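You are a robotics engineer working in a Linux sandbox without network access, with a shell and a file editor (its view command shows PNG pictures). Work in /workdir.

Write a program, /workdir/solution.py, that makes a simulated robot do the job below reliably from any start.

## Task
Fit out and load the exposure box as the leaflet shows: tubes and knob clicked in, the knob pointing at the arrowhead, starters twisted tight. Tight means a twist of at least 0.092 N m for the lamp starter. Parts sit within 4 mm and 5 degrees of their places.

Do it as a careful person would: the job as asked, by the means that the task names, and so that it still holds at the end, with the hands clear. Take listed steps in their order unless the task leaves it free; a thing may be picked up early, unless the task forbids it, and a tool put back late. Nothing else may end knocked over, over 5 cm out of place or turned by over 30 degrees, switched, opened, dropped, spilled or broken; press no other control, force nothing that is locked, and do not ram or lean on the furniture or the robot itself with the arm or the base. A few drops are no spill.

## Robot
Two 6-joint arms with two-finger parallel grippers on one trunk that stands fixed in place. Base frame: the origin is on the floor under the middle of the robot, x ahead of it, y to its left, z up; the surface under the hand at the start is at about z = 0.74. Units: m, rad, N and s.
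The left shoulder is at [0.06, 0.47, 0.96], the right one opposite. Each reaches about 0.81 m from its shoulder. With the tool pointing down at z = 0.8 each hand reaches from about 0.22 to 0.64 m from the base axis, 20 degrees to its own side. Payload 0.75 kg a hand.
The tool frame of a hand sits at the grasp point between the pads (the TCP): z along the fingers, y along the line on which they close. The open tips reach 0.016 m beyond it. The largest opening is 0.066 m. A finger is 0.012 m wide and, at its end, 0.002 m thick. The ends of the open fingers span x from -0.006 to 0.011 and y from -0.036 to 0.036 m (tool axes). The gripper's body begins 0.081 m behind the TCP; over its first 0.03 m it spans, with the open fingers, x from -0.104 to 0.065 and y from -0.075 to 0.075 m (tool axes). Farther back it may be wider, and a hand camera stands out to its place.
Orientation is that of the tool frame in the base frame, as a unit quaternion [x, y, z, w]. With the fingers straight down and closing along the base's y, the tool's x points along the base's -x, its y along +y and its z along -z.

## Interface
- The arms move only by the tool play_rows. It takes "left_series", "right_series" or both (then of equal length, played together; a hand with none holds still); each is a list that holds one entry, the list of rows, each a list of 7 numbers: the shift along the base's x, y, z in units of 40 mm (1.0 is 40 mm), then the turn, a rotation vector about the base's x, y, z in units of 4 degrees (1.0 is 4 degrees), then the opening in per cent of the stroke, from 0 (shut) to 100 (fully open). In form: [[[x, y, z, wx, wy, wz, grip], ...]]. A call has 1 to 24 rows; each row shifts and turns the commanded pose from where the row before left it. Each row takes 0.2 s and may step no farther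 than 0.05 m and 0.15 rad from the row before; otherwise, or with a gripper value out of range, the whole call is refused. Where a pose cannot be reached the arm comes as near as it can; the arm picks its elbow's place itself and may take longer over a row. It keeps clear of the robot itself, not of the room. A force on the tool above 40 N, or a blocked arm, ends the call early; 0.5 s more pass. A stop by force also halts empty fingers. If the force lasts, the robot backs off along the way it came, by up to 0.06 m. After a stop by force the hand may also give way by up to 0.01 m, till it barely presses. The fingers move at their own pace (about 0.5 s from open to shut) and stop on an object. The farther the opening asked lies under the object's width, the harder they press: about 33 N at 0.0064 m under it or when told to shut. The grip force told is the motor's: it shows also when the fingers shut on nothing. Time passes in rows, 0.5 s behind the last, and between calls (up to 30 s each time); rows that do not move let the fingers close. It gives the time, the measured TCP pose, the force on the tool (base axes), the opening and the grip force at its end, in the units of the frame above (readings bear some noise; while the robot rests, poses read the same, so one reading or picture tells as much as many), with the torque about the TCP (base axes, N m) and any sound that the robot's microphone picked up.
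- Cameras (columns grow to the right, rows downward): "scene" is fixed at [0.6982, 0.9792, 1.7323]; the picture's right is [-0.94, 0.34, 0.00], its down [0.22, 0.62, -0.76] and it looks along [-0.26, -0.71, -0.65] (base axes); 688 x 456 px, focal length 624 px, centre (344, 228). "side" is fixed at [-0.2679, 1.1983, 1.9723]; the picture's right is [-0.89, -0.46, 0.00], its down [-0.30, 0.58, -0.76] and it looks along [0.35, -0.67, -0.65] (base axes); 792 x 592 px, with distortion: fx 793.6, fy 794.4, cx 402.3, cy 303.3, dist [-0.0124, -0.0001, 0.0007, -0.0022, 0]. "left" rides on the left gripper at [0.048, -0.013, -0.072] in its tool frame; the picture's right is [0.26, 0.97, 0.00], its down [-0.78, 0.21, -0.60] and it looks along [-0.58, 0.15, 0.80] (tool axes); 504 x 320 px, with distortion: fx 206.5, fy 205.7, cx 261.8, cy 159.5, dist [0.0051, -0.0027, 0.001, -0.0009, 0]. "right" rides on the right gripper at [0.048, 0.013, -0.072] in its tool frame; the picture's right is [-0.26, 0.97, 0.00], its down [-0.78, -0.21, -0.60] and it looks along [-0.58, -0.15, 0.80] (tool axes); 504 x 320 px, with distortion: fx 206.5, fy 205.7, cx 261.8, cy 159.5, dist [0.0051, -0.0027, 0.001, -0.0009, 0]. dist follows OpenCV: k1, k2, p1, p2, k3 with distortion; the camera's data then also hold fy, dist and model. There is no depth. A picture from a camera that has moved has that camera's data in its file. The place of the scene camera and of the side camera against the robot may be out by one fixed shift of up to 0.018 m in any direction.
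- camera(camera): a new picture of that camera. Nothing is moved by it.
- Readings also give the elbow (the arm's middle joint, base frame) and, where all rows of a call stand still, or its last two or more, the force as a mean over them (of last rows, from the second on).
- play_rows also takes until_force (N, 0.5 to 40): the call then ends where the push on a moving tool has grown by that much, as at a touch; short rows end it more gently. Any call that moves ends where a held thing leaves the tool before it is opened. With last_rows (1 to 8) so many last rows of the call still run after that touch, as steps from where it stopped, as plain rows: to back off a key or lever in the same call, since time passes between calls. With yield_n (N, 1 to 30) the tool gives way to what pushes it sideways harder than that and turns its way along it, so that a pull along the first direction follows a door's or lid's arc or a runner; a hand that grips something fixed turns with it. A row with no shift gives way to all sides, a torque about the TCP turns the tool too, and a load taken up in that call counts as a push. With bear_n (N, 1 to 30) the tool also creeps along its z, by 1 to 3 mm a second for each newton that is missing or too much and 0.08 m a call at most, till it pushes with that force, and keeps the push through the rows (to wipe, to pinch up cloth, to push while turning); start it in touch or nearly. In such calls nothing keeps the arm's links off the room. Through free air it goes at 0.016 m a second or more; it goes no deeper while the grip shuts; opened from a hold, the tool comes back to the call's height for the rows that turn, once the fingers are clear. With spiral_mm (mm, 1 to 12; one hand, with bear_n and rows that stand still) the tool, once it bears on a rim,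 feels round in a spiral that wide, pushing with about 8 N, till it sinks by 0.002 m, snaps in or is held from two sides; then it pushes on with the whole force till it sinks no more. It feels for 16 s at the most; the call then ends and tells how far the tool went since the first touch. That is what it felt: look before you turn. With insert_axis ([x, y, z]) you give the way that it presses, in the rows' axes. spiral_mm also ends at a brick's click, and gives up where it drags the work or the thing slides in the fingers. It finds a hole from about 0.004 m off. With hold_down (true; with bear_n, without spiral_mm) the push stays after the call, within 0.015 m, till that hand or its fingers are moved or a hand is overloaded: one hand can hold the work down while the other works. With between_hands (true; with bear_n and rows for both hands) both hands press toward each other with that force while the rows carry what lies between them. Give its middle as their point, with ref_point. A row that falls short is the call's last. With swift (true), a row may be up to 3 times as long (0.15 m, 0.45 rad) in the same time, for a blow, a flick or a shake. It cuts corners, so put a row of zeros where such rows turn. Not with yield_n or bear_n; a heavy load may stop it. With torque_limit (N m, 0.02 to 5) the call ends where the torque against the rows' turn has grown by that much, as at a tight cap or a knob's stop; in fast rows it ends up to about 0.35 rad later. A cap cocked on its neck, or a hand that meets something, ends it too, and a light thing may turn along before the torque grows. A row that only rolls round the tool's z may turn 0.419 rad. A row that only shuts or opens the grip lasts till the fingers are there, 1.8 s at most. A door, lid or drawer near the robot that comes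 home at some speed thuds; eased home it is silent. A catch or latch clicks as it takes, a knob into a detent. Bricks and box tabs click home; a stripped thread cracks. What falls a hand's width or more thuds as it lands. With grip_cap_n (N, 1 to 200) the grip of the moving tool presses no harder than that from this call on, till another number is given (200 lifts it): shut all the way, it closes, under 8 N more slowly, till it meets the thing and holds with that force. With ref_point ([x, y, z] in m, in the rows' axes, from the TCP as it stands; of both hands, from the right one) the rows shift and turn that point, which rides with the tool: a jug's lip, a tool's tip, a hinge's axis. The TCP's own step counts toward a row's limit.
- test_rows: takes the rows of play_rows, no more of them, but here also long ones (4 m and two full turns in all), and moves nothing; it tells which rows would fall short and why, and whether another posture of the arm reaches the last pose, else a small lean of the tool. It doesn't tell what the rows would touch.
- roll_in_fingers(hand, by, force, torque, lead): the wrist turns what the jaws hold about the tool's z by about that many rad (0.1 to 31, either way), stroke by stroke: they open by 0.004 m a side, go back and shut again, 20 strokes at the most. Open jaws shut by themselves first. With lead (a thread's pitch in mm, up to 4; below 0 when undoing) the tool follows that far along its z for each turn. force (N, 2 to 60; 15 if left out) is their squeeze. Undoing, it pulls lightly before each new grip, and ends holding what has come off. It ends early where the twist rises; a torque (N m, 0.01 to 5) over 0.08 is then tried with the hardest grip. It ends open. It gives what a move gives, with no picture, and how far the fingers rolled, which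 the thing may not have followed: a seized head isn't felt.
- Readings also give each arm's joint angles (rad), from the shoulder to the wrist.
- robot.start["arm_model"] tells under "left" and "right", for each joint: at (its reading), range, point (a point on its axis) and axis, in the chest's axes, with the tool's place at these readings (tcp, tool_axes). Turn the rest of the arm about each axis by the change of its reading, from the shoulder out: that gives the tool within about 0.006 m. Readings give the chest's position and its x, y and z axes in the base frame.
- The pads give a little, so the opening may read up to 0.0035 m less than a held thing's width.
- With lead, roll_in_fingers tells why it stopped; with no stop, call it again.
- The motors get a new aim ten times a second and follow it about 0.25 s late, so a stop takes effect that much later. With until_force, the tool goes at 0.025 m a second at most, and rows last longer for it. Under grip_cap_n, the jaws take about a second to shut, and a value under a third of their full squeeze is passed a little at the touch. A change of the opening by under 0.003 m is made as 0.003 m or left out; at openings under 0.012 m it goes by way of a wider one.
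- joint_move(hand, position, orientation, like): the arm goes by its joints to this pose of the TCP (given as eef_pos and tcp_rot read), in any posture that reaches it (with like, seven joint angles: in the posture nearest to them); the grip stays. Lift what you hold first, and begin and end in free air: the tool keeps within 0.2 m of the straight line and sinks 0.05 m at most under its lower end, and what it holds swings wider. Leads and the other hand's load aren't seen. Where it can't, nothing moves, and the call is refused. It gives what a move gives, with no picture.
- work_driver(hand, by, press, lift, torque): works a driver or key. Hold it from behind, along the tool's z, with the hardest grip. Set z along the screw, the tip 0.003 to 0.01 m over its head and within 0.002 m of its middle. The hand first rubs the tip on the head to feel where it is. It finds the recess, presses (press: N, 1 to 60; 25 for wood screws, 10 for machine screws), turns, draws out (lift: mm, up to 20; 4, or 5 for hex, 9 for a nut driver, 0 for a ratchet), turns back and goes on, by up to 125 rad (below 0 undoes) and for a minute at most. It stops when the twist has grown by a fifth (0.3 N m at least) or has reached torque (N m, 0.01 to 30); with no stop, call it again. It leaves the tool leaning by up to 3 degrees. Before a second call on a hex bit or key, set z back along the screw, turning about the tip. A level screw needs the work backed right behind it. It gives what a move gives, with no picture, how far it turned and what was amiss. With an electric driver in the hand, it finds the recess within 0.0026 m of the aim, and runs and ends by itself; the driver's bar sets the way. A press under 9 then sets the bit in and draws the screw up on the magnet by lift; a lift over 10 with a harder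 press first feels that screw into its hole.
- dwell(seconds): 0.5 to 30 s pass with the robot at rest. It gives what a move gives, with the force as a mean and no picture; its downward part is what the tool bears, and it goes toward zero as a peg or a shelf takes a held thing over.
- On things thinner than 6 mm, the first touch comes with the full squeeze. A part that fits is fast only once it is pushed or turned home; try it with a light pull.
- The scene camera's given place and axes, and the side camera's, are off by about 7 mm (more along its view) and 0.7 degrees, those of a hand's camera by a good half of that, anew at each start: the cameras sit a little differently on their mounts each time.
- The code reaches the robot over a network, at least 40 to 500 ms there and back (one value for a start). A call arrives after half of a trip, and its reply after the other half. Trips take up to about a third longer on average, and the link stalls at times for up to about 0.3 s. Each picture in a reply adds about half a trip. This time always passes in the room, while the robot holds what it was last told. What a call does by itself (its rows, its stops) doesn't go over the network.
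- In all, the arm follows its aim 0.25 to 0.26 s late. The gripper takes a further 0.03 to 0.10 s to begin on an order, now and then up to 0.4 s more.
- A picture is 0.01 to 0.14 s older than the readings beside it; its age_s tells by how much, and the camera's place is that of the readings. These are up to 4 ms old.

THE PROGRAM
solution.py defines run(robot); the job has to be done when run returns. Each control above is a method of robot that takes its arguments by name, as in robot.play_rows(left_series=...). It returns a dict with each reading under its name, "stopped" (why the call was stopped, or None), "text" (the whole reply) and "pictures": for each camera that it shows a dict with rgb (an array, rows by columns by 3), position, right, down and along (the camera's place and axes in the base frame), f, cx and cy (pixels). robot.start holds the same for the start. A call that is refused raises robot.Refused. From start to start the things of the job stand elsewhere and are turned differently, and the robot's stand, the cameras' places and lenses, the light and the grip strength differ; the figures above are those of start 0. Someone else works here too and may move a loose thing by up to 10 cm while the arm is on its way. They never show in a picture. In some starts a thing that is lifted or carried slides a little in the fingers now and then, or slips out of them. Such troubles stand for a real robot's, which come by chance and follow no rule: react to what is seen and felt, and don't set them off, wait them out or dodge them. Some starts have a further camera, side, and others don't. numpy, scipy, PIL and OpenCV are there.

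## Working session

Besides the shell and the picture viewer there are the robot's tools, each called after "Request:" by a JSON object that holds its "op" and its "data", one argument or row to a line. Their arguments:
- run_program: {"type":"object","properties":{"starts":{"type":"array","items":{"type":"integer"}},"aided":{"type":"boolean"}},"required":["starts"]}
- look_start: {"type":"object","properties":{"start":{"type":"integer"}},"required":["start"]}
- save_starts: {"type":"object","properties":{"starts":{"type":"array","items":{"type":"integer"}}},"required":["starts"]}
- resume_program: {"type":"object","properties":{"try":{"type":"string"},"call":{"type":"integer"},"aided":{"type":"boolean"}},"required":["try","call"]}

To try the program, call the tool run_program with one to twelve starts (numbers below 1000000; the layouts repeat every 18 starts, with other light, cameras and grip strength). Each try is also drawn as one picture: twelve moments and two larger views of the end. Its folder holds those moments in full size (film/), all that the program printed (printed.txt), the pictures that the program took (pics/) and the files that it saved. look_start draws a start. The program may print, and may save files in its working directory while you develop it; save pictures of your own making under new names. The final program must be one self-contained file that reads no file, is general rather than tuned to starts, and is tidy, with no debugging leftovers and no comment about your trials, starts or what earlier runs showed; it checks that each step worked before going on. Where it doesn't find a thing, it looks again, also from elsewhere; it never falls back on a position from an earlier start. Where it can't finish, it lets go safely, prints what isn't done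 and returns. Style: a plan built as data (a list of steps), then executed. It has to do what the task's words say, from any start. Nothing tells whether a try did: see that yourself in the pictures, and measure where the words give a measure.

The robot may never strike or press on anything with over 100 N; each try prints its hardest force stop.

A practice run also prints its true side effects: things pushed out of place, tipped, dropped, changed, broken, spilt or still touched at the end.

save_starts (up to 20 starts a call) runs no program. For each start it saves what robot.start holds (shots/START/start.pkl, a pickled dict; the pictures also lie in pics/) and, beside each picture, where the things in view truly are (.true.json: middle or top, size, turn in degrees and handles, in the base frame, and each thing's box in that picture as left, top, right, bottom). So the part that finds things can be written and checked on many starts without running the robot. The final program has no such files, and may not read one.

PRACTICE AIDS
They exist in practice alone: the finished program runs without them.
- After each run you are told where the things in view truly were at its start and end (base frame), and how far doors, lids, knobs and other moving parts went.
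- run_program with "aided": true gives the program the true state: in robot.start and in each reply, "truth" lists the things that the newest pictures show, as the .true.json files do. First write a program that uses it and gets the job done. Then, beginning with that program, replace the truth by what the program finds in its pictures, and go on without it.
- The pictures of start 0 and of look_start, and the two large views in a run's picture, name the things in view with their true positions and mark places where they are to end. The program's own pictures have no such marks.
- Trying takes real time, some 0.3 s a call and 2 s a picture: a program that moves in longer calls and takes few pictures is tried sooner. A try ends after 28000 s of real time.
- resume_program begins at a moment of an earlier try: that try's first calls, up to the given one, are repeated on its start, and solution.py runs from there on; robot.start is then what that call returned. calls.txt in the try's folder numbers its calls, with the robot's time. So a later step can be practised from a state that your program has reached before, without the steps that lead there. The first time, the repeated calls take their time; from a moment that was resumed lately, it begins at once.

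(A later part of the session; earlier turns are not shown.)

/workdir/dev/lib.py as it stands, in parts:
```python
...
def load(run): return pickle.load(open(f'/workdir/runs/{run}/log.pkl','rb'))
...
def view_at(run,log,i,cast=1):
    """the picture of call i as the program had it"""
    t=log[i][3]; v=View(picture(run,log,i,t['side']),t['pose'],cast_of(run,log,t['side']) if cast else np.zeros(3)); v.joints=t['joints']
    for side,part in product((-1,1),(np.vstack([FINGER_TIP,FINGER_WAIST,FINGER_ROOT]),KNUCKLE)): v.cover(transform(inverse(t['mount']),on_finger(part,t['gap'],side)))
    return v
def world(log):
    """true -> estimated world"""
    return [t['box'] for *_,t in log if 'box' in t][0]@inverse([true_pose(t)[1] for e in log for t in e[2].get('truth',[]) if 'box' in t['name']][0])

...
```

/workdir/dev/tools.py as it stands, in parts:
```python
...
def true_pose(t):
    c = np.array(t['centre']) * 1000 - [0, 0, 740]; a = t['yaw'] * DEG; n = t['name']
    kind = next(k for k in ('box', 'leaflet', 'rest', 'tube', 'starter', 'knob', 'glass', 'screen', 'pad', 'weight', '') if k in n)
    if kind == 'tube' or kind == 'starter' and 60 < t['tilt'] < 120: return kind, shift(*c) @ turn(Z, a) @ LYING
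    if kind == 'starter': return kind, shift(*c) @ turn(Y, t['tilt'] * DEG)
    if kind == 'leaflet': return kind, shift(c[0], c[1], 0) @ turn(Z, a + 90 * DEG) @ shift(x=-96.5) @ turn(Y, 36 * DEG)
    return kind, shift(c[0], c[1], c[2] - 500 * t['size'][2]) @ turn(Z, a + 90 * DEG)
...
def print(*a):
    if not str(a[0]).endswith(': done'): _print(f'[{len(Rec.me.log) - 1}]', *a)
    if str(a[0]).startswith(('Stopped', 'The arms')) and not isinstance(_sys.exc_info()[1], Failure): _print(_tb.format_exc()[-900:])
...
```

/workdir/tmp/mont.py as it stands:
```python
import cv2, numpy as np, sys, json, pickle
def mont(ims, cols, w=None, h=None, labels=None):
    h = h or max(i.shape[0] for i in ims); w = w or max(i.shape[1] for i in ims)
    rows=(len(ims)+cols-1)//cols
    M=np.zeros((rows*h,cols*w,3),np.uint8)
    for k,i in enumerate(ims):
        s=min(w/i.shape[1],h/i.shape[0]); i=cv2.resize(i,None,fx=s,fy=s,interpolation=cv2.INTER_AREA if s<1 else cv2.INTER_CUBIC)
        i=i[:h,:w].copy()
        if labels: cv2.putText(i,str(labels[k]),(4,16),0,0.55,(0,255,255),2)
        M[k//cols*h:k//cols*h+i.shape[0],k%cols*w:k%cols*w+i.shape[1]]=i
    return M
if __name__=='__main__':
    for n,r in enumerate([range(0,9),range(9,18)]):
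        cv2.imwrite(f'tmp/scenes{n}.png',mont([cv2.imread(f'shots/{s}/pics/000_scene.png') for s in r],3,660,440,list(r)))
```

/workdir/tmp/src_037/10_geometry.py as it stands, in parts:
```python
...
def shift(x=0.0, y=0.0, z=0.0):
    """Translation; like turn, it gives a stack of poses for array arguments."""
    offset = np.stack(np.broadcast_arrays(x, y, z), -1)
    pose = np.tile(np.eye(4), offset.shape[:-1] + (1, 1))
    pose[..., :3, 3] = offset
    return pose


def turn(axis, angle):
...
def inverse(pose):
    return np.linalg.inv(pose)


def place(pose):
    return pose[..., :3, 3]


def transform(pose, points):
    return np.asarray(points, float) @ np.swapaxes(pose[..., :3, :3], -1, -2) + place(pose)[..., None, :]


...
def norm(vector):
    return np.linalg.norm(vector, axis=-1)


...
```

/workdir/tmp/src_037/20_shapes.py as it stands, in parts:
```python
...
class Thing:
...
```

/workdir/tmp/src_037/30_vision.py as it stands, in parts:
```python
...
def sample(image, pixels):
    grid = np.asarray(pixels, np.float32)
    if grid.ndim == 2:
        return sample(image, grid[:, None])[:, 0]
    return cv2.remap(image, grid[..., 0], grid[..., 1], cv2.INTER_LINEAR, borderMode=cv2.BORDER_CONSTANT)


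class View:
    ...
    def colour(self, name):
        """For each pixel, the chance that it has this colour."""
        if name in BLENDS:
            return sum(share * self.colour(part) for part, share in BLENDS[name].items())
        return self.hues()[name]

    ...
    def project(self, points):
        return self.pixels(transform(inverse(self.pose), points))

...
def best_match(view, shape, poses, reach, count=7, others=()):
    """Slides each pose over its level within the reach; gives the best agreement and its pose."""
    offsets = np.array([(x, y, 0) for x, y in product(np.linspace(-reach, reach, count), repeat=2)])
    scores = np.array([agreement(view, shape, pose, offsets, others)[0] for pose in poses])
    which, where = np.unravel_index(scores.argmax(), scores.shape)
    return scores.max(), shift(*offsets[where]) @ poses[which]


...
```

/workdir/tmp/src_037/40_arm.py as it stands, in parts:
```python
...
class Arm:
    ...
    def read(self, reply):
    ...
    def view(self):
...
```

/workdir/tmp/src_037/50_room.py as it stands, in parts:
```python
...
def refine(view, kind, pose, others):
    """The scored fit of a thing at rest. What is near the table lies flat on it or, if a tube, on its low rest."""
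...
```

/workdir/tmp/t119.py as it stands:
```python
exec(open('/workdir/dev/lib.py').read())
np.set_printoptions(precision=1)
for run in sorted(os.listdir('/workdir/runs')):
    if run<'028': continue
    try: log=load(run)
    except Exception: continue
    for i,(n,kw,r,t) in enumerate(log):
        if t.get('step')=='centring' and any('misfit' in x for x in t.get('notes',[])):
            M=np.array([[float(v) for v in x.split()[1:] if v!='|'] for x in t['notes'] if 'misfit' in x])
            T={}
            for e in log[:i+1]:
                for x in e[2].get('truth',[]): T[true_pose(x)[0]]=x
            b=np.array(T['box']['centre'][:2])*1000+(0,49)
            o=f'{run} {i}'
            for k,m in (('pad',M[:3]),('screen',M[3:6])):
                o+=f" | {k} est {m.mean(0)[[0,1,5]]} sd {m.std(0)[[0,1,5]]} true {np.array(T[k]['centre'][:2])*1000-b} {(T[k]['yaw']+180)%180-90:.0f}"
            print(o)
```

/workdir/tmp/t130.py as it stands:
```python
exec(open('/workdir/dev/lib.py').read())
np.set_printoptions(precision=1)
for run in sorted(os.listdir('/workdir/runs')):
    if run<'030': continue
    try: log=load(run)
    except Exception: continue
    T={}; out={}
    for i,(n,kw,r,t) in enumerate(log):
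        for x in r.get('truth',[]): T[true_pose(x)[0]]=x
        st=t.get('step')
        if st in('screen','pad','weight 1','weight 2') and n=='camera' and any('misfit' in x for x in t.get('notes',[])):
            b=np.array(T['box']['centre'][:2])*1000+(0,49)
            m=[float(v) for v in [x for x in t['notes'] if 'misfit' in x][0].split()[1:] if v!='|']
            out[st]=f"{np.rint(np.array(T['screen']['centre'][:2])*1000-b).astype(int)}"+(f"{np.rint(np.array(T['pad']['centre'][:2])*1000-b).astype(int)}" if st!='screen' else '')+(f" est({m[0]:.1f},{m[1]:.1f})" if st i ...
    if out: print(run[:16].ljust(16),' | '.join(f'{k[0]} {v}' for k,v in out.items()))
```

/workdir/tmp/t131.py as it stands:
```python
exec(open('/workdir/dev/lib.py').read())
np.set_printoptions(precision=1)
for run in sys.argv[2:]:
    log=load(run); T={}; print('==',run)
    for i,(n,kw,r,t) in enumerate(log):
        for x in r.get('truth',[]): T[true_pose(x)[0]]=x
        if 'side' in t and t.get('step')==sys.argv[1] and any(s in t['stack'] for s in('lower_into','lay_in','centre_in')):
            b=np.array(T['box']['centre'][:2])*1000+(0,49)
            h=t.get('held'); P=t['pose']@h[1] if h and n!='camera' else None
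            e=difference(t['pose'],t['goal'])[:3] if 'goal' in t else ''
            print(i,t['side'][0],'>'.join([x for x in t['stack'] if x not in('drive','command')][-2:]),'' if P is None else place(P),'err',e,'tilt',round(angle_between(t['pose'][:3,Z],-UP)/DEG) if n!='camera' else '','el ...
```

```bash
cd /workdir; python tmp/t130.py | tail -6; python tmp/t119.py | grep ^038; python tmp/t131.py "weight 1" 038_start360 038_start354| cut -c1-150;  python tmp/t131.py "weight 2" 038_start360 038_start354 | cut -c1-150
```

```text
038_start343     s [1 0] est(0.5,1.0) | p [0 1][-1  0] est(-0.4,0.5) | w [0 1][-1  1] | w [1 1][0 2]
038_start348     s [0 0] est(-0.1,0.2) | p [0 0][ 0 -1] est(0.4,-0.5) | w [0 0][ 1 -1] | w [0 1][0 0]
038_start349     s [0 0] est(0.1,0.5) | p [0 0][-1  1] est(-0.9,1.5) | w [0 0][-1  1] | w [-1 -2][-3 -1]
038_start354     s [1 0] est(0.2,0.2) | p [1 0][2 0] est(1.4,0.1) | w [1 0][3 0] | w [1 0][3 0]
038_start357     s [0 1] est(-0.2,0.9) | p [0 1][-1 -1] est(-0.8,-0.7) | w [0 1][-1 -1] | w [-1  1][-1 -1]
038_start360     s [0 1] est(-0.2,-0.0) | p [0 1][0 2] est(0.2,1.5) | w [0 2][1 2] | w [0 2][1 3]
038_start343 454 | pad est [-0.2  1.  -0.1] sd [0.4 0.7 0. ] true [0. 2.] 0 | screen est [ 0.9  1.2 -0.2] sd [0.8 0.3 0. ] true [1. 1.] 0
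038_start348 582 | pad est [ 0.   0.2 -0.5] sd [0.4 0.6 0.1] true [0. 0.] -1 | screen est [-0.2  1.6 -0.3] sd [0.4 1.4 0.1] true [0. 1.] 0
038_start349 542 | pad est [-2.5 -0.4  0.9] sd [0.1 0.9 0. ] true [-3. -1.] 1 | screen est [-0.3 -1.1  0.1] sd [0.8 1.  0.1] true [-1. -2.] 0
038_start349 574 | pad est [ 0.1 -0.4 -0.2] sd [0.2 0.5 0.1] true [ 0. -1.] 0 | screen est [ 0.7  0.  -0.1] sd [0.2 1.1 0.1] true [ 0. -1.] 0
038_start354 529 | pad est [ 2.6  0.  -0.3] sd [0.2 0.4 0. ] true [3. 0.] 0 | screen est [1.4 0.2 0.2] sd [0.9 0.2 0.1] true [1. 0.] 0
038_start354 559 | pad est [-0.5 -0.8 -0.2] sd [0.2 0.5 0.1] true [ 0. -1.] 0 | screen est [-1.   0.  -0.1] sd [0.9 0.9 0.1] true [-1. -1.] 0
038_start357 586 | pad est [-1.1 -0.3 -0.3] sd [0.3 0.4 0. ] true [-1. -1.] 0 | screen est [-0.2  1.  -0.2] sd [0.1 0.1 0. ] true [-1.  1.] 0
038_start360 455 | pad est [1.1 3.7 0.4] sd [0.3 0.4 0.1] true [1. 3.] 0 | screen est [ 0.3  2.3 -0.1] sd [0.3 0.4 0.1] true [0. 2.] 0
038_start360 485 | pad est [ 0.3 -0.2  0.1] sd [0.4 0.6 0.1] true [0. 0.] 0 | screen est [-1.  -1.7  0.1] sd [0.6 1.2 0.2] true [-1. -1.] 0
== 038_start360
413 r lower_into>travel [380.2  44.4 131.1] err [0.2 2.2 6.1] tilt 13 elbow 0.8 pad [0. 2.] -90.0
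414 r lower_into>glide [381.   43.3 111. ] err [1.  1.2 2. ] tilt 12 elbow 0.84 pad [0. 2.] -90.0
415 r look_in_hand>view  err  tilt  elbow 0.84 pad [0. 2.] -90.0
416 r settle>glide [379.5  41.6 106.6] err [-0.1 -0.6 -0.7] tilt 12 elbow 0.84 pad [0. 2.] -90.0
417 r sinks_in>glide [379.8  42.8  96.1] err [ 0.2  0.5 -1.2] tilt 12 elbow 0.85 pad [0. 2.] -90.0
418 r sinks_in>glide [380.7  43.   92.7] err [0.9 0.7 2.4] tilt 12 elbow 0.86 pad [0. 2.] -90.0
419 r sinks_in>glide [381.2  44.2  74.3] err [1.4 1.8 2.5] tilt 12 elbow 0.88 pad [0. 3.] -90.0
420 r centre_in>glide [382.1  45.9  80.9] err [0.9 1.6 4.6] tilt 13 elbow 0.87 pad [2. 4.] -90.0
421 r settle>glide [380.2  41.8  78.6] err [ 0.5 -0.3 -2.2] tilt 12 elbow 0.88 pad [1. 2.] -89.0
422 r settle>nudge [379.6  42.4  80.2] err [-0.1  0.2  1.5] tilt 12 elbow 0.87 pad [1. 2.] -89.0
423 r let_go>grip [379.4  43.3  80.9] err  tilt 12 elbow 0.87 pad [1. 2.] -89.0
424 r let_go>glide  err [-0.1  0.1  0.6] tilt 12 elbow 0.78 pad [1. 2.] -89.0
== 038_start354
470 l lower_into>travel [442.9 189.8 124.4] err [-2.4  2.3 -0.6] tilt 0 elbow 1.43 pad [2. 0.] -90.0
471 l lower_into>glide [446.1 187.3 110.1] err [ 0.8 -0.1  1.1] tilt 0 elbow 1.44 pad [2. 0.] -90.0
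472 l look_in_hand>view  err  tilt  elbow 1.44 pad [2. 0.] -90.0
473 l settle>nudge [445.7 187.4 109. ] err [-0.7  0.4 -0.5] tilt 0 elbow 1.44 pad [2. 0.] -90.0
474 l settle>nudge [446.8 186.5 109.3] err [ 0.3 -0.4  0.3] tilt 0 elbow 1.44 pad [2. 0.] -90.0
475 l sinks_in>glide [447.7 186.4 104.1] err [ 1.  -0.6  6.1] tilt 1 elbow 1.44 pad [2. 0.] -90.0
476 l sinks_in>glide [448.3 186.  104.7] err [ 0.5 -0.4  0.6] tilt 1 elbow 1.44 pad [2. 0.] -90.0
477 l lower_into>glide [446.3 187.  109.9] err [ 1.1 -0.4  0.9] tilt 0 elbow 1.43 pad [2. 0.] -90.0
478 l look_in_hand>view  err  tilt  elbow 1.43 pad [2. 0.] -90.0
479 l sinks_in>glide [446.9 186.9  97.8] err [ 0.8 -0.3  0.5] tilt 0 elbow 1.44 pad [2. 0.] -90.0
480 l sinks_in>glide [446.8 186.9  91. ] err [ 0.7 -0.3  0.7] tilt 0 elbow 1.45 pad [2. 0.] -90.0
481 l sinks_in>glide [446.8 186.8  74.7] err [ 0.7 -0.4  2.9] tilt 0 elbow 1.46 pad [2. 0.] -90.0
482 l centre_in>glide [447.6 186.9  76.3] err [ 0.8  0.1 -0.4] tilt 0 elbow 1.46 pad [3. 0.] -90.0
483 l settle>nudge [446.7 187.6  76.5] err [0.5 0.5 0.3] tilt 1 elbow 1.46 pad [3. 0.] -90.0
484 l settle>nudge [446.3 187.1  76.5] err [ 0.2  0.1 -0. ] tilt 1 elbow 1.46 pad [3. 0.] -90.0
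485 l let_go>grip [446.1 186.8  76.5] err  tilt 0 elbow 1.46 pad [3. 0.] -90.0
486 l let_go>glide  err [ 0.4  0.1 -0.2] tilt 0 elbow 1.4 pad [3. 0.] -90.0
== 038_start360
435 r lower_into>travel [377.1 -39.2 128.1] err [-2.6  2.7  3.1] tilt 0 elbow 1.06 pad [1. 2.] -89.0
436 r lower_into>glide [378.6 -40.4 110.4] err [-1.2  1.5  1.4] tilt 0 elbow 1.09 pad [1. 2.] -89.0
437 r look_in_hand>view  err  tilt  elbow 1.09 pad [1. 2.] -89.0
438 r settle>nudge [379.8 -41.3 109.2] err [-0.7 -0.9 -0. ] tilt 1 elbow 1.09 pad [1. 2.] -89.0
439 r settle>nudge [381.1 -39.8 109.2] err [0.5 0.4 0. ] tilt 1 elbow 1.09 pad [1. 2.] -89.0
440 r sinks_in>glide [382.1 -38.6 103.1] err [1.4 1.4 5.5] tilt 1 elbow 1.08 pad [1. 3.] -89.0
441 r sinks_in>glide [380.3 -41.   95.6] err [-1.6 -2.1 -7.5] tilt 0 elbow 1.09 pad [1. 3.] -89.0
442 r sinks_in>glide [381.7 -40.5  90.5] err [ 1.1 -0.3 -0.1] tilt 0 elbow 1.09 pad [1. 3.] -89.0
443 r sinks_in>glide [381.8 -39.   74.6] err [1.3 1.2 2.5] tilt 0 elbow 1.1 pad [1. 3.] -89.0
444 r centre_in>glide [382.6 -39.7  75.6] err [ 0.8 -0.8 -0.9] tilt 0 elbow 1.1 pad [1. 3.] -89.0
445 r settle>nudge [380.2 -40.7  75.7] err [-0.3 -0.5  0. ] tilt 0 elbow 1.1 pad [1. 3.] -90.0
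446 r let_go>grip [380.9 -39.8  76.2] err  tilt 0 elbow 1.1 pad [1. 3.] -90.0
447 r let_go>glide  err [ 0.4  0.2 -2. ] tilt 0 elbow 1.02 pad [1. 3.] -90.0
== 038_start354
510 l lower_into>travel [444.  104.1 127.2] err [-0.6  0.7  2.2] tilt 0 elbow 1.08 pad [3. 0.] -90.0
511 l lower_into>glide [443.4 104.5 108. ] err [-1.2  1.1 -1. ] tilt 0 elbow 1.11 pad [3. 0.] -90.0
512 l look_in_hand>view  err  tilt  elbow 1.11 pad [3. 0.] -90.0
513 l settle>nudge [445.3 103.5 106.9] err [ 0.   0.4 -1.1] tilt 1 elbow 1.11 pad [3. 0.] -90.0
514 l sinks_in>glide [444.7 103.6  95.9] err [-0.5  0.6 -1.8] tilt 0 elbow 1.13 pad [3. 0.] -90.0
515 l sinks_in>glide [446.1 103.3  90.7] err [ 0.8  0.3 -0. ] tilt 0 elbow 1.13 pad [3. 0.] -90.0
516 l sinks_in>glide [446.6 102.7  74.8] err [ 1.3 -0.3  2.6] tilt 0 elbow 1.14 pad [3. 0.] -90.0
517 l centre_in>glide [446.3 102.3  75.4] err [-0.3 -0.5 -1.4] tilt 0 elbow 1.13 pad [3. 0.] -90.0
518 l settle>nudge [446.2 102.4  76.5] err [ 0.8 -0.6  1.1] tilt 0 elbow 1.13 pad [ 3. -1.] -90.0
519 l settle>nudge [445.1 103.4  76.5] err [-0.2  0.4  0. ] tilt 1 elbow 1.13 pad [3. 0.] -90.0
520 l let_go>grip [444.8 103.7  76.5] err  tilt 1 elbow 1.13 pad [3. 0.] -90.0
521 l let_go>glide  err [-0.1  0.  -1.1] tilt 1 elbow 1.06 pad [3. 0.] -90.0
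```

```bash
cd /workdir && python dev/tr.py 038_start349 125 200 | cut -c1-210; python dev/tr.py 038_start348 140 160 | cut -c1-210
```

```text
125 r fetch>hover leg ('right', 1, 16, 12, ([ 435., -330.,   12.]), ([382.,  52.,  22.]), True)
126 r hover>travel (434.8,-327.4,74.0) err(0.0,1.8,-0.3)
127 r fetch>hover leg ('right', 1, 16, 12, ([ 431., -316.,   11.]), ([382.,  52.,  22.]), True)
128 r hover>travel (431.3,-317.7,72.4) err(0.4,-1.7,-1.0)
129 r fetch>hover leg ('right', 1, 16, 12, ([ 435., -330.,   12.]), ([382.,  52.,  22.]), True)
130 r hover>travel (434.4,-329.0,74.7) err(-0.3,0.5,0.3)
131 r fetch>hover
132 r close_on>glide (437.3,-336.3,46.1) err(0.6,0.6,-1.6) F(3,1,4) g27.5
133 r close_on>glide (435.9,-337.2,25.1) err(-0.8,-0.3,1.5) F(0,0,5) g27.5
134 r fetch>close_on>grip (435.6,-337.3,24.6) F(-5,-1,5) g14.4
135 r lift_out>glide (435.0,-338.4,48.8) err(-0.7,-1.1,-0.9) F(-1,-1,-7) g14.4 held(434.9,-338.7,35.4) true(430.5,-321.3,37.0) 13
136 r lower_into>travel (378.4,54.7,79.4) err(-3.4,2.9,5.0)
137 r lower_into>glide (381.3,54.8,58.9) err(-0.5,2.9,0.6) F(-11,-16,1) g14.4 held(381.3,54.6,45.6) true(381.8,72.6,49.0) 13
138 r lower_into>look_in_hand seen(-0.8,0.1,-0.0) inhand(-1.8,-0.6,-1.5)(0.1,-0.3,0.0) est-true(-0.9,-16.5,-0.6) tilt14.0
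139 r settle>glide (380.0,50.1,53.4) err(-0.4,-0.6,-2.1) F(12,18,-4) g14.4 held(380.5,51.1,41.9) true(379.8,67.6,43.0) 13
140 r sinks_in>glide (380.3,51.6,47.9) err(-0.1,1.0,2.4) F(-6,-11,5) g14.4 held(380.9,52.8,36.4) true(379.8,68.6,38.0) 14
141 r sinks_in>glide (381.9,54.1,46.7) err(1.6,3.5,8.2) F(-10,-16,5) g14.4 held(382.6,55.3,35.1) true(380.8,71.6,37.0) 14
142 r sinks_in>glide (381.3,50.8,43.0) err(-0.7,-3.3,-3.7) push9 F(-4,-7,4) g14.4 held(381.9,51.9,31.4) true(380.8,67.6,33.0) 14
143 r lower_into>glide (382.4,52.1,59.6) err(1.1,1.6,3.1) F(-2,-3,-6) g14.4 held(382.9,53.3,48.1) true(381.8,69.6,51.0) 14
144 r lower_into>look_in_hand seen(0.8,-0.4,-0.5) inhand(-0.2,-0.2,-0.5)(0.1,-2.2,0.9) est-true(1.4,-16.2,-2.4) tilt14.0
145 r settle>glide (383.3,50.4,56.4) err(1.5,-0.1,1.8) F(-12,-19,1) g14.4 held(384.0,51.2,45.3) true(382.8,66.6,46.0) 13
146 r settle>nudge (381.7,48.6,56.9) err(-0.2,-1.9,0.5) F(-8,-13,-1) g14.4 held(382.4,49.3,45.8) true(380.8,65.6,48.0) 12
147 r settle>nudge (382.1,51.3,56.0) err(0.2,0.9,-1.3) F(9,12,-1) g14.4 held(382.8,52.2,44.9) true(381.8,68.6,47.0) 13
148 r settle>nudge (381.7,50.4,55.8) err(-0.2,-0.1,0.0) F(8,14,0) g14.4 held(382.4,51.2,44.8) true(380.8,67.6,46.0) 13
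149 r sinks_in>glide (381.3,49.4,43.4) err(-0.5,-1.1,-1.2) F(3,4,4) g14.4 held(382.0,50.2,32.3) true(380.8,66.6,34.0) 13
150 r sinks_in>glide (382.8,51.9,42.1) err(1.0,1.5,4.6) F(-10,-16,4) g14.4 held(383.5,52.8,31.1) true(381.8,68.6,33.0) 13
151 r sinks_in>glide (381.4,49.6,36.2) err(-1.3,-2.3,-5.9) push9 F(2,3,5) g14.4 held(382.1,50.4,25.1) true(380.8,66.6,29.0) 15
152 r sinks_in>glide (382.5,49.3,35.5) err(0.7,-1.2,2.9) F(6,8,12) g14.4 held(383.2,50.0,24.4) true(381.8,65.6,28.0) 16
153 r push_till_click>glide (382.0,49.5,35.3) err(-0.2,-0.3,2.8) push14 F(9,13,16) g14.4 held(382.8,50.3,24.3) true(381.8,65.6,28.0) 16
154 r push_till_click>glide (382.1,49.3,35.1) err(0.1,-0.7,2.5) push21 F(8,12,21) g14.4 held(382.9,50.1,24.0) true(381.8,65.6,28.0) 16
155 r push_till_click>glide (381.9,49.1,35.1) err(-0.0,-0.7,2.5) push26 F(-2,-1,23) g14.4 held(382.8,49.9,24.0) true(381.8,65.6,28.0) 16
156 r push_till_click>glide (381.4,47.8,31.5) err(-0.5,-1.9,-1.0) push30 F(14,25,26) g14.7 held(382.2,48.6,20.5) true(380.8,65.6,28.0) 16
157 r relax>glide (381.9,47.8,32.3) err(0.6,0.0,0.8) F(9,13,-0) g14.4 held(382.9,48.7,21.2) true(380.8,65.6,28.0) 16
158 r click_in>let_go>grip (380.1,45.5,27.0) F(6,9,-3) g22.4 held(380.9,46.3,15.9) true(380.8,65.6,28.0) 16
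159 r let_go>glide (377.7,44.2,76.0) err(-2.4,-1.3,-0.9) F(-2,-2,-6) g22.4
160 r click_in>grip (379.3,44.3,78.4) F(2,1,-4) g7.0
161 r settle>glide (384.1,50.6,55.0) err(1.6,-0.9,-0.7) F(-12,-19,0) g7.0
162 r settle>nudge (383.0,51.4,57.1) err(0.4,-0.1,2.0) F(6,8,0) g7.0
163 r click_in>glide (383.0,51.2,50.5) err(0.5,-0.3,2.8) F(4,4,10) g7.0
164 r push_till_click>glide (382.6,51.6,50.0) err(-0.2,0.3,4.3) push14 F(6,7,18) g7.4
165 r push_till_click>glide (379.9,52.2,50.4) err(-2.6,0.7,4.7) push21 F(-8,-12,21) g7.4
166 r push_till_click>glide (380.2,52.0,49.9) err(-1.0,0.1,4.2) push26 F(-8,-13,25) g7.4
167 r push_till_click>glide (380.2,52.4,50.9) err(-1.1,0.7,5.2) push30 F(-3,-7,5) g8.0 STOP stopped in row 3 (right hand): the force on the tool passed 
168 r relax>glide (382.3,55.4,57.4) err(2.1,3.0,6.5) F(-7,-10,-2) g7.0
169 r relax>glide (381.2,56.0,55.8) err(1.0,3.6,4.9) F(9,16,-0) g7.0
170 r relax>glide (380.2,54.4,51.5) err(0.0,2.0,0.6) F(10,18,-3) g7.0
171 r click_in>glide (382.3,57.8,109.4) err(2.1,3.4,7.9) F(-1,-2,-6) g7.0
172 r  seen(0.3,0.1,-0.8) misfit 0.3 -2.9 0.2 | 0.3 -0.9 0.3 SETBACK the tube is not fast
173 r clear_hands>grip (383.2,59.0,114.8) F(14,22,-1) g30.1
174 r clear_hands>glide (384.2,60.3,162.2) err(1.0,1.3,7.4) F(-9,-13,-1) g30.1
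175 r look>travel (367.8,-16.5,244.4) err(-1.2,-2.2,3.6)
176 r take_stock>look box 381.9 2.6
177 r look>travel (359.7,48.9,161.9) err(2.9,-0.8,-3.9)
178 r take_stock>look leg ('left', 0, 16, 1, ([382.,  67.,  22.]), ([382.,  52.,  22.]), True)
180 r make_way>travel (318.3,-466.0,315.4) err(-0.3,-0.8,-1.7)
181 l hover>travel (382.0,61.1,84.4) err(0.6,-2.6,0.7)
182 l fetch>hover
183 l close_on>glide (382.9,63.6,59.9) err(1.0,-1.4,1.4) F(3,-3,4) g28.2
184 l settle>nudge (381.9,65.0,60.0) err(-0.1,0.0,0.0) F(-3,4,-1) g28.2
185 l close_on>glide (382.3,64.3,32.9) err(0.3,-0.7,-1.6) F(3,-3,4) g28.2
186 l fetch>close_on>grip (381.0,63.3,32.8) F(3,-4,7) g13.4
187 l resists_pull>glide (381.2,63.2,38.9) err(0.2,-0.1,-2.9) F(-1,2,-6) g13.1 held(381.2,68.4,28.8) true(380.8,64.6,35.0) 17
188 l lift_out>glide (380.6,63.9,53.1) err(-0.3,0.6,-4.7) F(10,-13,-5) g13.1 held(380.8,69.1,43.0) true(380.8,65.6,49.0) 17
189 l lower_into>travel (382.0,43.9,75.8) err(0.2,-3.0,4.4)
190 l lower_into>glide (382.7,45.8,52.4) err(0.9,-1.0,-3.0) F(2,-4,3) g13.1 held(382.6,50.5,42.0) true(381.8,46.6,49.0) 14
191 l lower_into>look_in_hand seen(0.2,-0.0,-0.5) inhand(-0.5,0.3,-0.6)(-0.0,-0.2,0.2) est-true(1.1,3.4,-6.5) tilt14.0
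192 l settle>nudge (381.1,49.0,51.9) err(-0.6,1.7,-0.5) F(-5,4,-2) g13.1 held(381.3,53.3,42.1) true(380.8,49.6,49.0) 14
193 l settle>nudge (381.6,47.3,52.4) err(-0.2,-0.1,0.5) F(-1,1,-1) g13.1 held(381.8,51.5,42.6) true(380.8,48.6,49.0) 14
194 l sinks_in>glide (382.6,46.6,47.2) err(0.9,-0.7,3.9) F(3,-4,6) g13.1 held(382.9,50.7,37.4) true(382.8,47.6,43.0) 13
195 l sinks_in>glide (382.1,47.9,43.8) err(-0.5,1.3,-3.5) push9 F(0,-0,5) g13.1 held(382.4,52.0,33.9) true(381.8,49.6,40.0) 11
196 l sinks_in>glide (383.3,46.9,41.1) err(1.6,-0.5,4.8) F(-8,11,5) g12.8 held(383.6,51.0,31.3) true(382.8,48.6,37.0) 11
197 l sinks_in>glide (381.3,50.4,35.3) err(-2.0,3.5,-5.9) push9 F(2,-2,2) g12.8 held(381.6,54.6,25.4) true(380.8,51.6,32.0) 12
198 l sinks_in>glide (382.4,49.0,32.9) err(0.7,1.6,1.6) F(-1,3,3) g12.8 held(382.7,53.2,23.0) true(381.8,50.6,29.0) 12
199 l push_till_click>glide (381.2,51.0,24.4) err(-0.9,2.8,-6.9) push14 F(10,-14,7) g12.5 held(381.5,55.2,14.6) true(380.8,52.6,22.0) 11
200 l push_till_click>glide (381.5,50.6,24.9) err(0.0,1.4,-6.4) push21 F(15,-17,13) g12.5 held(381.8,54.7,15.1) true(380.8,52.6,22.0) 11
140 l sinks_in>glide (485.2,146.8,31.4) err(0.4,-0.7,0.1) F(3,-3,4) g14.6 held(485.4,149.9,22.1) true(484.8,149.5,22.0) 1
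141 l push_till_click>glide (485.1,146.9,30.9) err(0.1,-0.3,-0.5) push14 F(7,-5,14) g14.6 held(485.3,149.9,21.6) true(484.8,150.5,22.0) 1
142 l push_till_click>glide (485.3,147.1,30.9) err(0.4,-0.0,-0.5) push21 F(6,-3,18) g14.6 held(485.5,150.2,21.6) true(484.8,150.5,22.0) 1
143 l push_till_click>glide (485.3,147.1,30.9) err(0.3,-0.2,-0.5) push26 F(3,-3,23) g14.6 held(485.5,150.2,21.6) true(484.8,150.5,22.0) 1 heard: snap
144 l relax>glide (485.4,147.5,30.9) err(0.1,0.4,0.0) F(3,-3,-1) g14.6 held(485.6,150.6,21.6) true(484.8,150.5,22.0) 1
145 l click_in>let_go>grip (485.7,146.4,31.4) F(-3,3,-2) g22.4 held(485.8,149.5,22.1) true(484.8,150.5,22.0) 1
146 l let_go>glide (486.5,145.0,81.0) err(0.8,-1.5,-0.4) F(0,0,-5) g22.4
147 l  seen(-0.1,-0.8,0.5) misfit -0.0 -0.8 -0.3 | 0.0 -0.0 0.1 leg ('right', 9, 16, 23, ([ 691., -225.,    9.]), ([310.,   5.,   9.]), False)
148 l make_way>travel (319.6,471.5,314.2) err(-1.7,2.1,-0.4)
149 r hover>travel (690.1,-229.9,74.3) err(3.1,0.6,4.2)
150 r fetch>hover
151 r close_on>glide (688.5,-231.5,45.7) err(2.3,-0.0,1.2) F(-22,-10,2) g22.4
152 r settle>nudge (684.9,-231.8,41.7) err(-1.6,-0.4,-3.4) F(1,1,-2) g22.4
153 r settle>nudge (687.1,-231.2,42.8) err(1.0,0.4,0.7) F(18,6,-2) g22.4
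154 r close_on>glide (690.0,-230.3,34.7) err(3.7,1.2,14.3) F(-18,-7,9) g22.4 SETBACK the fingers met something at the tube
155 r clear_hands>grip (689.3,-231.1,34.2) F(-15,-6,1) g32.5
156 r clear_hands>glide (689.7,-230.8,78.5) err(0.4,0.3,4.2) F(17,6,-4) g32.5
157 r look>travel (443.6,52.6,235.8) err(-4.2,0.2,-1.9)
158 r take_stock>look box 484.8 101.5
159 r look>travel (653.4,-226.7,152.0) err(-0.5,-1.2,-4.0)
160 r take_stock>look leg ('right', 8, 16, 23, ([ 688., -225.,    9.]), ([290.,   5.,   9.]), False)
```

```bash
cd /workdir && sed -n '60,200p' dev/lib.py; cat dev/pv.py; cat tmp/t129.py | head -30
```

```text
    return draw(v,items,k)[lo[1]:hi[1],lo[0]:hi[0]]
RUNS8=[f'008_start{n}' for n in(0,2,3,6,10,15)]
def layout(k):
    """arms and a room from the truth of a saved start"""
    class R: start=pickle.load(open(f'/workdir/shots/{k}/start.pkl','rb'))
    T={}
    for f in _g.glob(f'/workdir/shots/{k}/pics/*.true.json'):
        for t in json.load(open(f))['things']: T[t['name'],tuple(np.round(t['centre'],2))]=t
    room=Room(); room.things+=[Thing(*true_pose(t)) for t in T.values() if true_pose(t)[0] in SHAPES]
    room.all('box')[0].fitted=True; room.bare=5.*((GRID[...,0]>room.box.pose[0,3]-200)&(abs(GRID[...,1])<650))
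    for t in T.values():
        if "rest" in t["name"]: room.covered=9.*(abs(transform(inverse(true_pose(t)[1]),GRID)[...,:2])<52).all(-1)
    return [Arm(R,'left'),Arm(R,'right')],room
def shots_of(run,whats,log=None):
    """(index, view as the program had it, tags, true things in the estimated world)"""
    log=log or load(run); cal={t['side']:t['cal'] for _,_,_,t in log if 'cal' in t}
    tb=[true_pose(t)[1] for e in log for t in e[2].get('truth',[]) if 'box' in t['name']][0]; W=views.W=cal["right"][3]@inverse(tb)
    for i,(n,kw,r,t) in enumerate(log):
        if n=='camera' and t.get('what') in whats:
            v=View(picture(run,log,i,t['side']),t['pose'],cast_of(run,log,t['side']))
            for side,part in product((-1,1),(np.vstack([FINGER_TIP,FINGER_WAIST,FINGER_ROOT]),KNUCKLE)): v.cover(transform(inverse(t['mount']),on_finger(part,t['gap'],side)))
            yield i,v,t,[Thing(k,W@M) for k,M in map(true_pose,r['truth']) if k in SHAPES]

def view_at(run,log,i,cast=1):
    """the picture of call i as the program had it"""
    t=log[i][3]; v=View(picture(run,log,i,t['side']),t['pose'],cast_of(run,log,t['side']) if cast else np.zeros(3)); v.joints=t['joints']
    for side,part in product((-1,1),(np.vstack([FINGER_TIP,FINGER_WAIST,FINGER_ROOT]),KNUCKLE)): v.cover(transform(inverse(t['mount']),on_finger(part,t['gap'],side)))
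    return v
def world(log):
    """true -> estimated world"""
    return [t['box'] for *_,t in log if 'box' in t][0]@inverse([true_pose(t)[1] for e in log for t in e[2].get('truth',[]) if 'box' in t['name']][0])

def replay_view(a,run,log,i):
    """Arm.view of the present code on a logged picture"""
    t=log[i][3]; a.joints,a.gap=t['joints'],t['gap']
    class R:
        @staticmethod
        def camera(camera): return dict(pictures={camera:picture(run,log,i,camera)})
    a.robot=R; return a.view()
def stored(kind,*whats):
    if not hasattr(stored,'D'): stored.D=pickle.load(open('/workdir/tmp/views.pkl','rb'))
    for d in stored.D:
        if d['kind']==kind and d['what'] in whats:
            v=View(dict(d['pic'],rgb=cv2.imread(d['file'])[:,:,::-1].copy()),d['pose'],d['cast'])
            for side,part in product((-1,1),(np.vstack([FINGER_TIP,FINGER_WAIST,FINGER_ROOT]),KNUCKLE)): v.cover(transform(inverse(d['mount']),on_finger(part,d['gap'],side)))
            yield d,v
def err_of(P,M):
    """error of P against truth M in the truth's axes (mm, deg), modulo half turns"""
    e=to_vector(inverse(M)@P)
    if abs(e[5])>2: e=to_vector(inverse(M)@P@turn(Z,np.pi))
    return e*[1,1,1,1/DEG,1/DEG,1/DEG]
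def from_ck(path):
    _,As,R=pickle.load(open(path,'rb')); arms=[]
    for d in As:
        a=Arm.__new__(Arm); a.__dict__.update(d); a.held=a.held and Thing(**a.held); a.grasp=a.grasp and Grasp(**a.grasp); arms.append(a)
    room=Room(); room.__dict__.update(R); room.things=[Thing(**t) for t in room.things]
    return arms,room
"""pictures: python dev/pv.py [-r] RUN:i,j,k ...   (-r: raw, no overlay)"""
exec(open('/workdir/dev/lib.py').read())
ims=[];lab=[]; raw='-r' in sys.argv
for a in sys.argv[1:]:
    if ':' not in a: continue
    run,idx=a.split(':'); log=load(run)
    for i in map(int,idx.split(',')):
        t=log[i][3]; v=view_at(run,log,i); it=[]
        if t['held']: it=[(t['held'][0],t['pose']@inverse(t['mount'])@t.get('held_after',t['held'][1]))]
        it+=[(k,M) for k,M,f in t.get('things_after',t['things']) if k not in('stand','leaflet') and not(t['held'] and not f)]
        ims.append(draw(v,[] if raw else it,2)); lab.append(f"{run} {i} {t['stack'][-2]}")
n=len(ims); cols=1 if n==1 else 2 if n<=6 else 3; w={1:1008,2:756,3:504}[cols]
show(ims,cols,w,w*320//504,lab)
exec(open('/workdir/dev/lib.py').read())
np.set_printoptions(precision=1)
from multiprocessing import Pool
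class A: held=None
def job(run):
    try: log=load(run)
    except Exception: return []
    out=[];T={}
    for i,(n,kw,r,t) in enumerate(log):
        for x in r.get('truth',[]): T[true_pose(x)[0]]=x
        if 'misfit' in t and t['step']!='centring' and t['thing'][0] in('glass','screen','pad') and n=='camera':
            room=Room(); room.things=[Thing(*x) for x in t['things']]; k=t['thing'][0]; goal=t['goal']
            th=min(room.loose(k),key=lambda x:norm(place(x.pose)-place(goal)))
            v=view_at(run,log,i); moved=t['as_seen']; others=room.besides(th)
            res=[scored_fit(v,k,p,(3,3,2,.02,.02,.08),None,others,(9,6,4,3,2.5)) for p in(moved@goal,th.pose)]
            E=[difference(inverse(moved)@x[0],goal)[:3] for x in res]
            tr=place(room.box.pose@inverse(true_pose(T['box'])[1])@true_pose(T[k])[1])-place(goal)
            if norm(E[0]-E[1])>1.5: out.append(f"{run} {i} {k} true {tr} release {place(th.pose)-place(goal)} | goal {E[0]} {res[0][1]:.3f} | rel {E[1]} {res[1][1]:.3f}")
            else: out.append('')
    return out
R=sum(Pool(2).map(job,[r for r in sorted(os.listdir('/workdir/runs')) if r>='024']),[])
print(len(R)); print(*[r for r in R if r],sep='\n')
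```

```bash
cd /workdir && python dev/pv.py 038_start349:125,127,129,131,138,144
```

```text
(no output)
```

View /workdir/tmp/a.png

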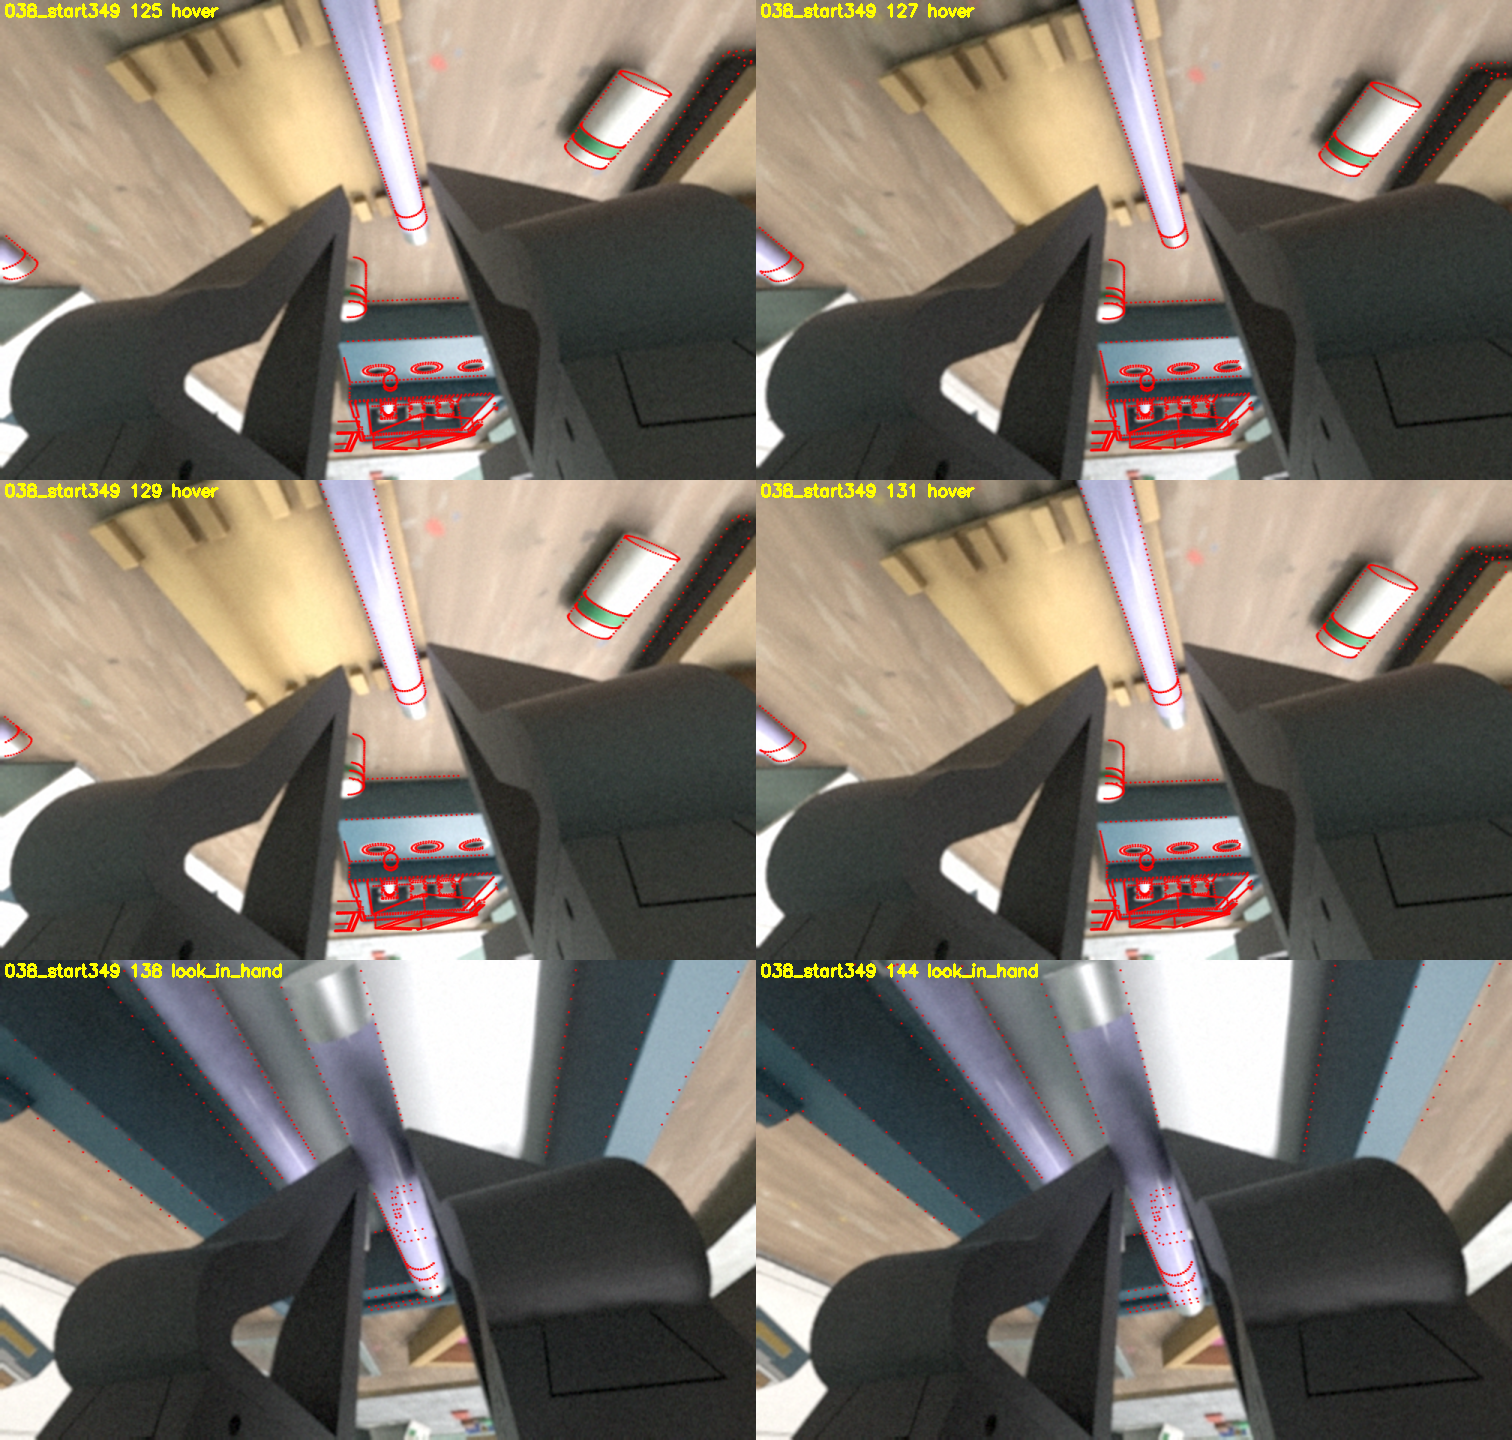

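```bash
cd /workdir && cat > tmp/t132.py <<'E'
exec(open('/workdir/dev/lib.py').read())
np.set_printoptions(precision=1)
from multiprocessing import Pool
old=lamp_offset
def make(th):
    def lamp_offset(view, pose):
        eye = place(inverse(pose) @ view.pose)
        along, slides = np.arange(-300, 300) / 4, np.arange(-52, 53) / 4
        skin = turn(Z, np.arctan2(eye[Y], eye[X]) + np.linspace(-0.8, 0.8, 7))[:, None] @ shift(7.9, 0, along)
        pixels = view.project(transform(pose, place(skin)))
        lilac=sample(view.colour('lilac'), pixels)
        glare = sample(view.rgb, pixels).max(-1) > th
        votes = ((lilac - (1-lilac)*~glare) * sample(view.free, pixels)).mean(0)
        return slides[((np.abs(along - slides[:, None]) < 58) @ votes - 0.1 * np.abs(slides)).argmax()]
    return lamp_offset
V=[old,make(250),make(240),make(225)]
def job(run):
    global lamp_offset
    try: log=load(run); W=world(log)
    except Exception: return []
    out=[]
    for i,(n,kw,r,t) in enumerate(log):
        if n=='camera' and t.get('step','').startswith('tube') and 'hover' in t['stack'] and 'side' in t:
            T=[W@true_pose(x)[1] for x in r['truth'] if true_pose(x)[0]=='tube']
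            if not T: continue
            tool=t['pose']@inverse(t['mount']); pt=place(tool@shift(z=60))
            things=[Thing(*x) for x in t['things']]
            th=min([x for x in things if x.kind=='tube' and not x.fitted],key=lambda x:norm(x.middle-pt))
            M=min(T,key=lambda M:norm(place(M)-th.middle))
            if norm(place(M)-th.middle)>25: continue
            v=view_at(run,log,i); e=[]
            for f in V:
                lamp_offset=f
                others=[x for x in things if x is not th]
                P,s,_=max([refine(v,'tube',p,others) for p in (th.pose,best_match(v,th.shape,[th.pose],12,13,others)[1])],key=lambda r:r[1])
                e.append((place(P)-place(M))@P[:3,Z]*np.sign(P[:3,Z]@tool[:3,X]))
            out.append((run,i,e))
    return out
R=sum(Pool(2).map(job,[r for r in sorted(os.listdir('/workdir/runs')) if r>='027']),[])
E=np.array([r[2] for r in R]); print(len(R),'median',np.median(E,0),'rms',np.sqrt((E**2).mean(0)),'>4',(abs(E)>4).sum(0),'>7',(abs(E)>7).sum(0))
for r in R:
    if np.abs(r[2]).max()>5: print(r[0],r[1],np.array(r[2]))
E
time python tmp/t132.py
```

```text
306 median [-1.2 -1.2 -1.3 -1.3] rms [3.1 1.7 1.8 1.8] >4 [13  5  9  9] >7 [10  1  1  1]
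033_start221 90 [12.5  0.  -0.2 -0.5]
038_start348 163 [-11.2 -11.2 -11.2 -11.2]
038_start349 86 [ 9.6 -2.7 -4.  -4. ]
038_start349 115 [ 9.9 -1.8 -2.6 -2.8]
038_start349 117 [19.4 -2.  -2.5 -3.7]
038_start349 119 [30.6 -1.3 -1.3 -1.3]
038_start349 121 [ 9.4 -3.1 -3.1 -3.1]
038_start349 125 [ 9.9 -2.6 -3.1 -3.1]
038_start349 127 [-3.9 -4.6 -4.6 -5.1]
038_start349 129 [10.2 -1.  -1.5 -2. ]
038_start349 131 [ 9.2 -3.1 -3.8 -3.8]
038_start354 152 [-6.8 -6.8 -6.8 -6.8]
real	0m38.709s
user	1m11.978s
sys	0m0.937s
```

```bash
cd /workdir && python dev/tr.py 038_start348 160 185 | cut -c1-200; python dev/pv.py 038_start348:150,163 038_start354:152 033_start221:90
```

```text
160 r take_stock>look leg ('right', 8, 16, 23, ([ 688., -225.,    9.]), ([290.,   5.,   9.]), False)
162 r hover>travel (686.1,-225.1,73.0) err(2.0,0.2,2.2)
163 r fetch>hover
164 r close_on>glide (684.5,-226.7,43.6) err(0.4,-1.3,0.1) F(-24,-8,2) g23.5
165 r settle>nudge (683.7,-224.1,43.9) err(-0.3,1.3,0.1) F(13,4,-2) g23.5
166 r close_on>glide (685.1,-227.6,22.7) err(1.0,-2.2,3.2) F(-14,-5,5) g23.5
167 r fetch>close_on>grip (686.2,-226.9,23.8) F(-8,-4,4) g14.6
168 r lift_out>glide (684.6,-226.6,47.0) err(-1.6,0.3,-1.7) F(18,6,-6) g14.6 held(690.2,-225.1,31.9) true(688.6,-226.7,32.0) 6
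169 r set_down>travel (291.6,6.6,55.6) err(1.6,2.9,0.5)
170 r fetch>set_down>look_in_hand inhand(-1.0,-0.1,-0.5)(-0.0,0.3,-0.3) est-true(-0.1,1.5,-0.8) tilt15.0
171 r set_down>glide (288.5,1.8,30.9) err(-1.5,-0.9,-1.5) F(2,4,3) g14.6 held(288.4,4.0,15.5) true(288.7,2.6,17.0) 15
172 r set_down>glide (290.5,1.2,22.0) err(0.6,-1.5,-0.4) F(-1,-2,7) g14.6 held(290.5,3.5,6.6) true(289.7,2.6,8.0) 15
173 r relax>glide (290.2,1.5,22.1) err(-0.3,0.2,0.0) F(3,5,1) g14.6 held(290.2,3.7,6.7) true(289.7,2.6,8.0) 15
174 r set_down>let_go>grip (290.4,1.3,22.1) F(-3,-5,-1) g22.4 held(290.4,3.6,6.6) true(291.7,3.6,8.0) 24
175 r let_go>glide (289.6,0.4,72.2) err(-0.8,-1.0,0.1) F(-1,1,-6) g22.4 leg ('left', 0, 16, 0, ([290.,   4.,   9.]), ([443., 150.,  22.]), True)
176 r make_way>travel (320.7,-470.1,316.4) err(-1.1,-1.8,0.6)
177 l hover>travel (291.2,-1.7,73.0) err(1.0,-2.5,2.0)
178 l fetch>hover
179 l close_on>glide (290.6,-0.4,42.6) err(-1.1,0.3,-0.6) F(-1,-0,3) g27.4
180 l close_on>glide (290.9,-0.8,18.9) err(-0.9,-0.1,-0.3) F(-1,-0,4) g27.4
181 l fetch>close_on>grip (290.7,-0.5,17.9) F(-3,7,5) g14.6
182 l lift_out>glide (290.8,-0.7,42.4) err(0.0,-0.2,-0.5) F(-0,0,-7) g14.6 held(290.8,2.1,31.7) true(290.7,2.6,33.0) 21
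183 l lower_into>travel (446.5,145.0,71.8) err(1.8,-2.7,0.3)
184 l lower_into>glide (444.5,148.2,53.3) err(-0.2,0.5,-2.3) F(2,-2,3) g14.6 held(442.6,151.0,42.8) true(442.8,151.5,44.0) 32
185 l lower_into>look_in_hand seen(0.3,-0.0,-0.3) inhand(1.1,0.1,-0.9)(-0.0,-0.5,-0.3) est-true(-0.0,0.6,-0.3) tilt32.0
```

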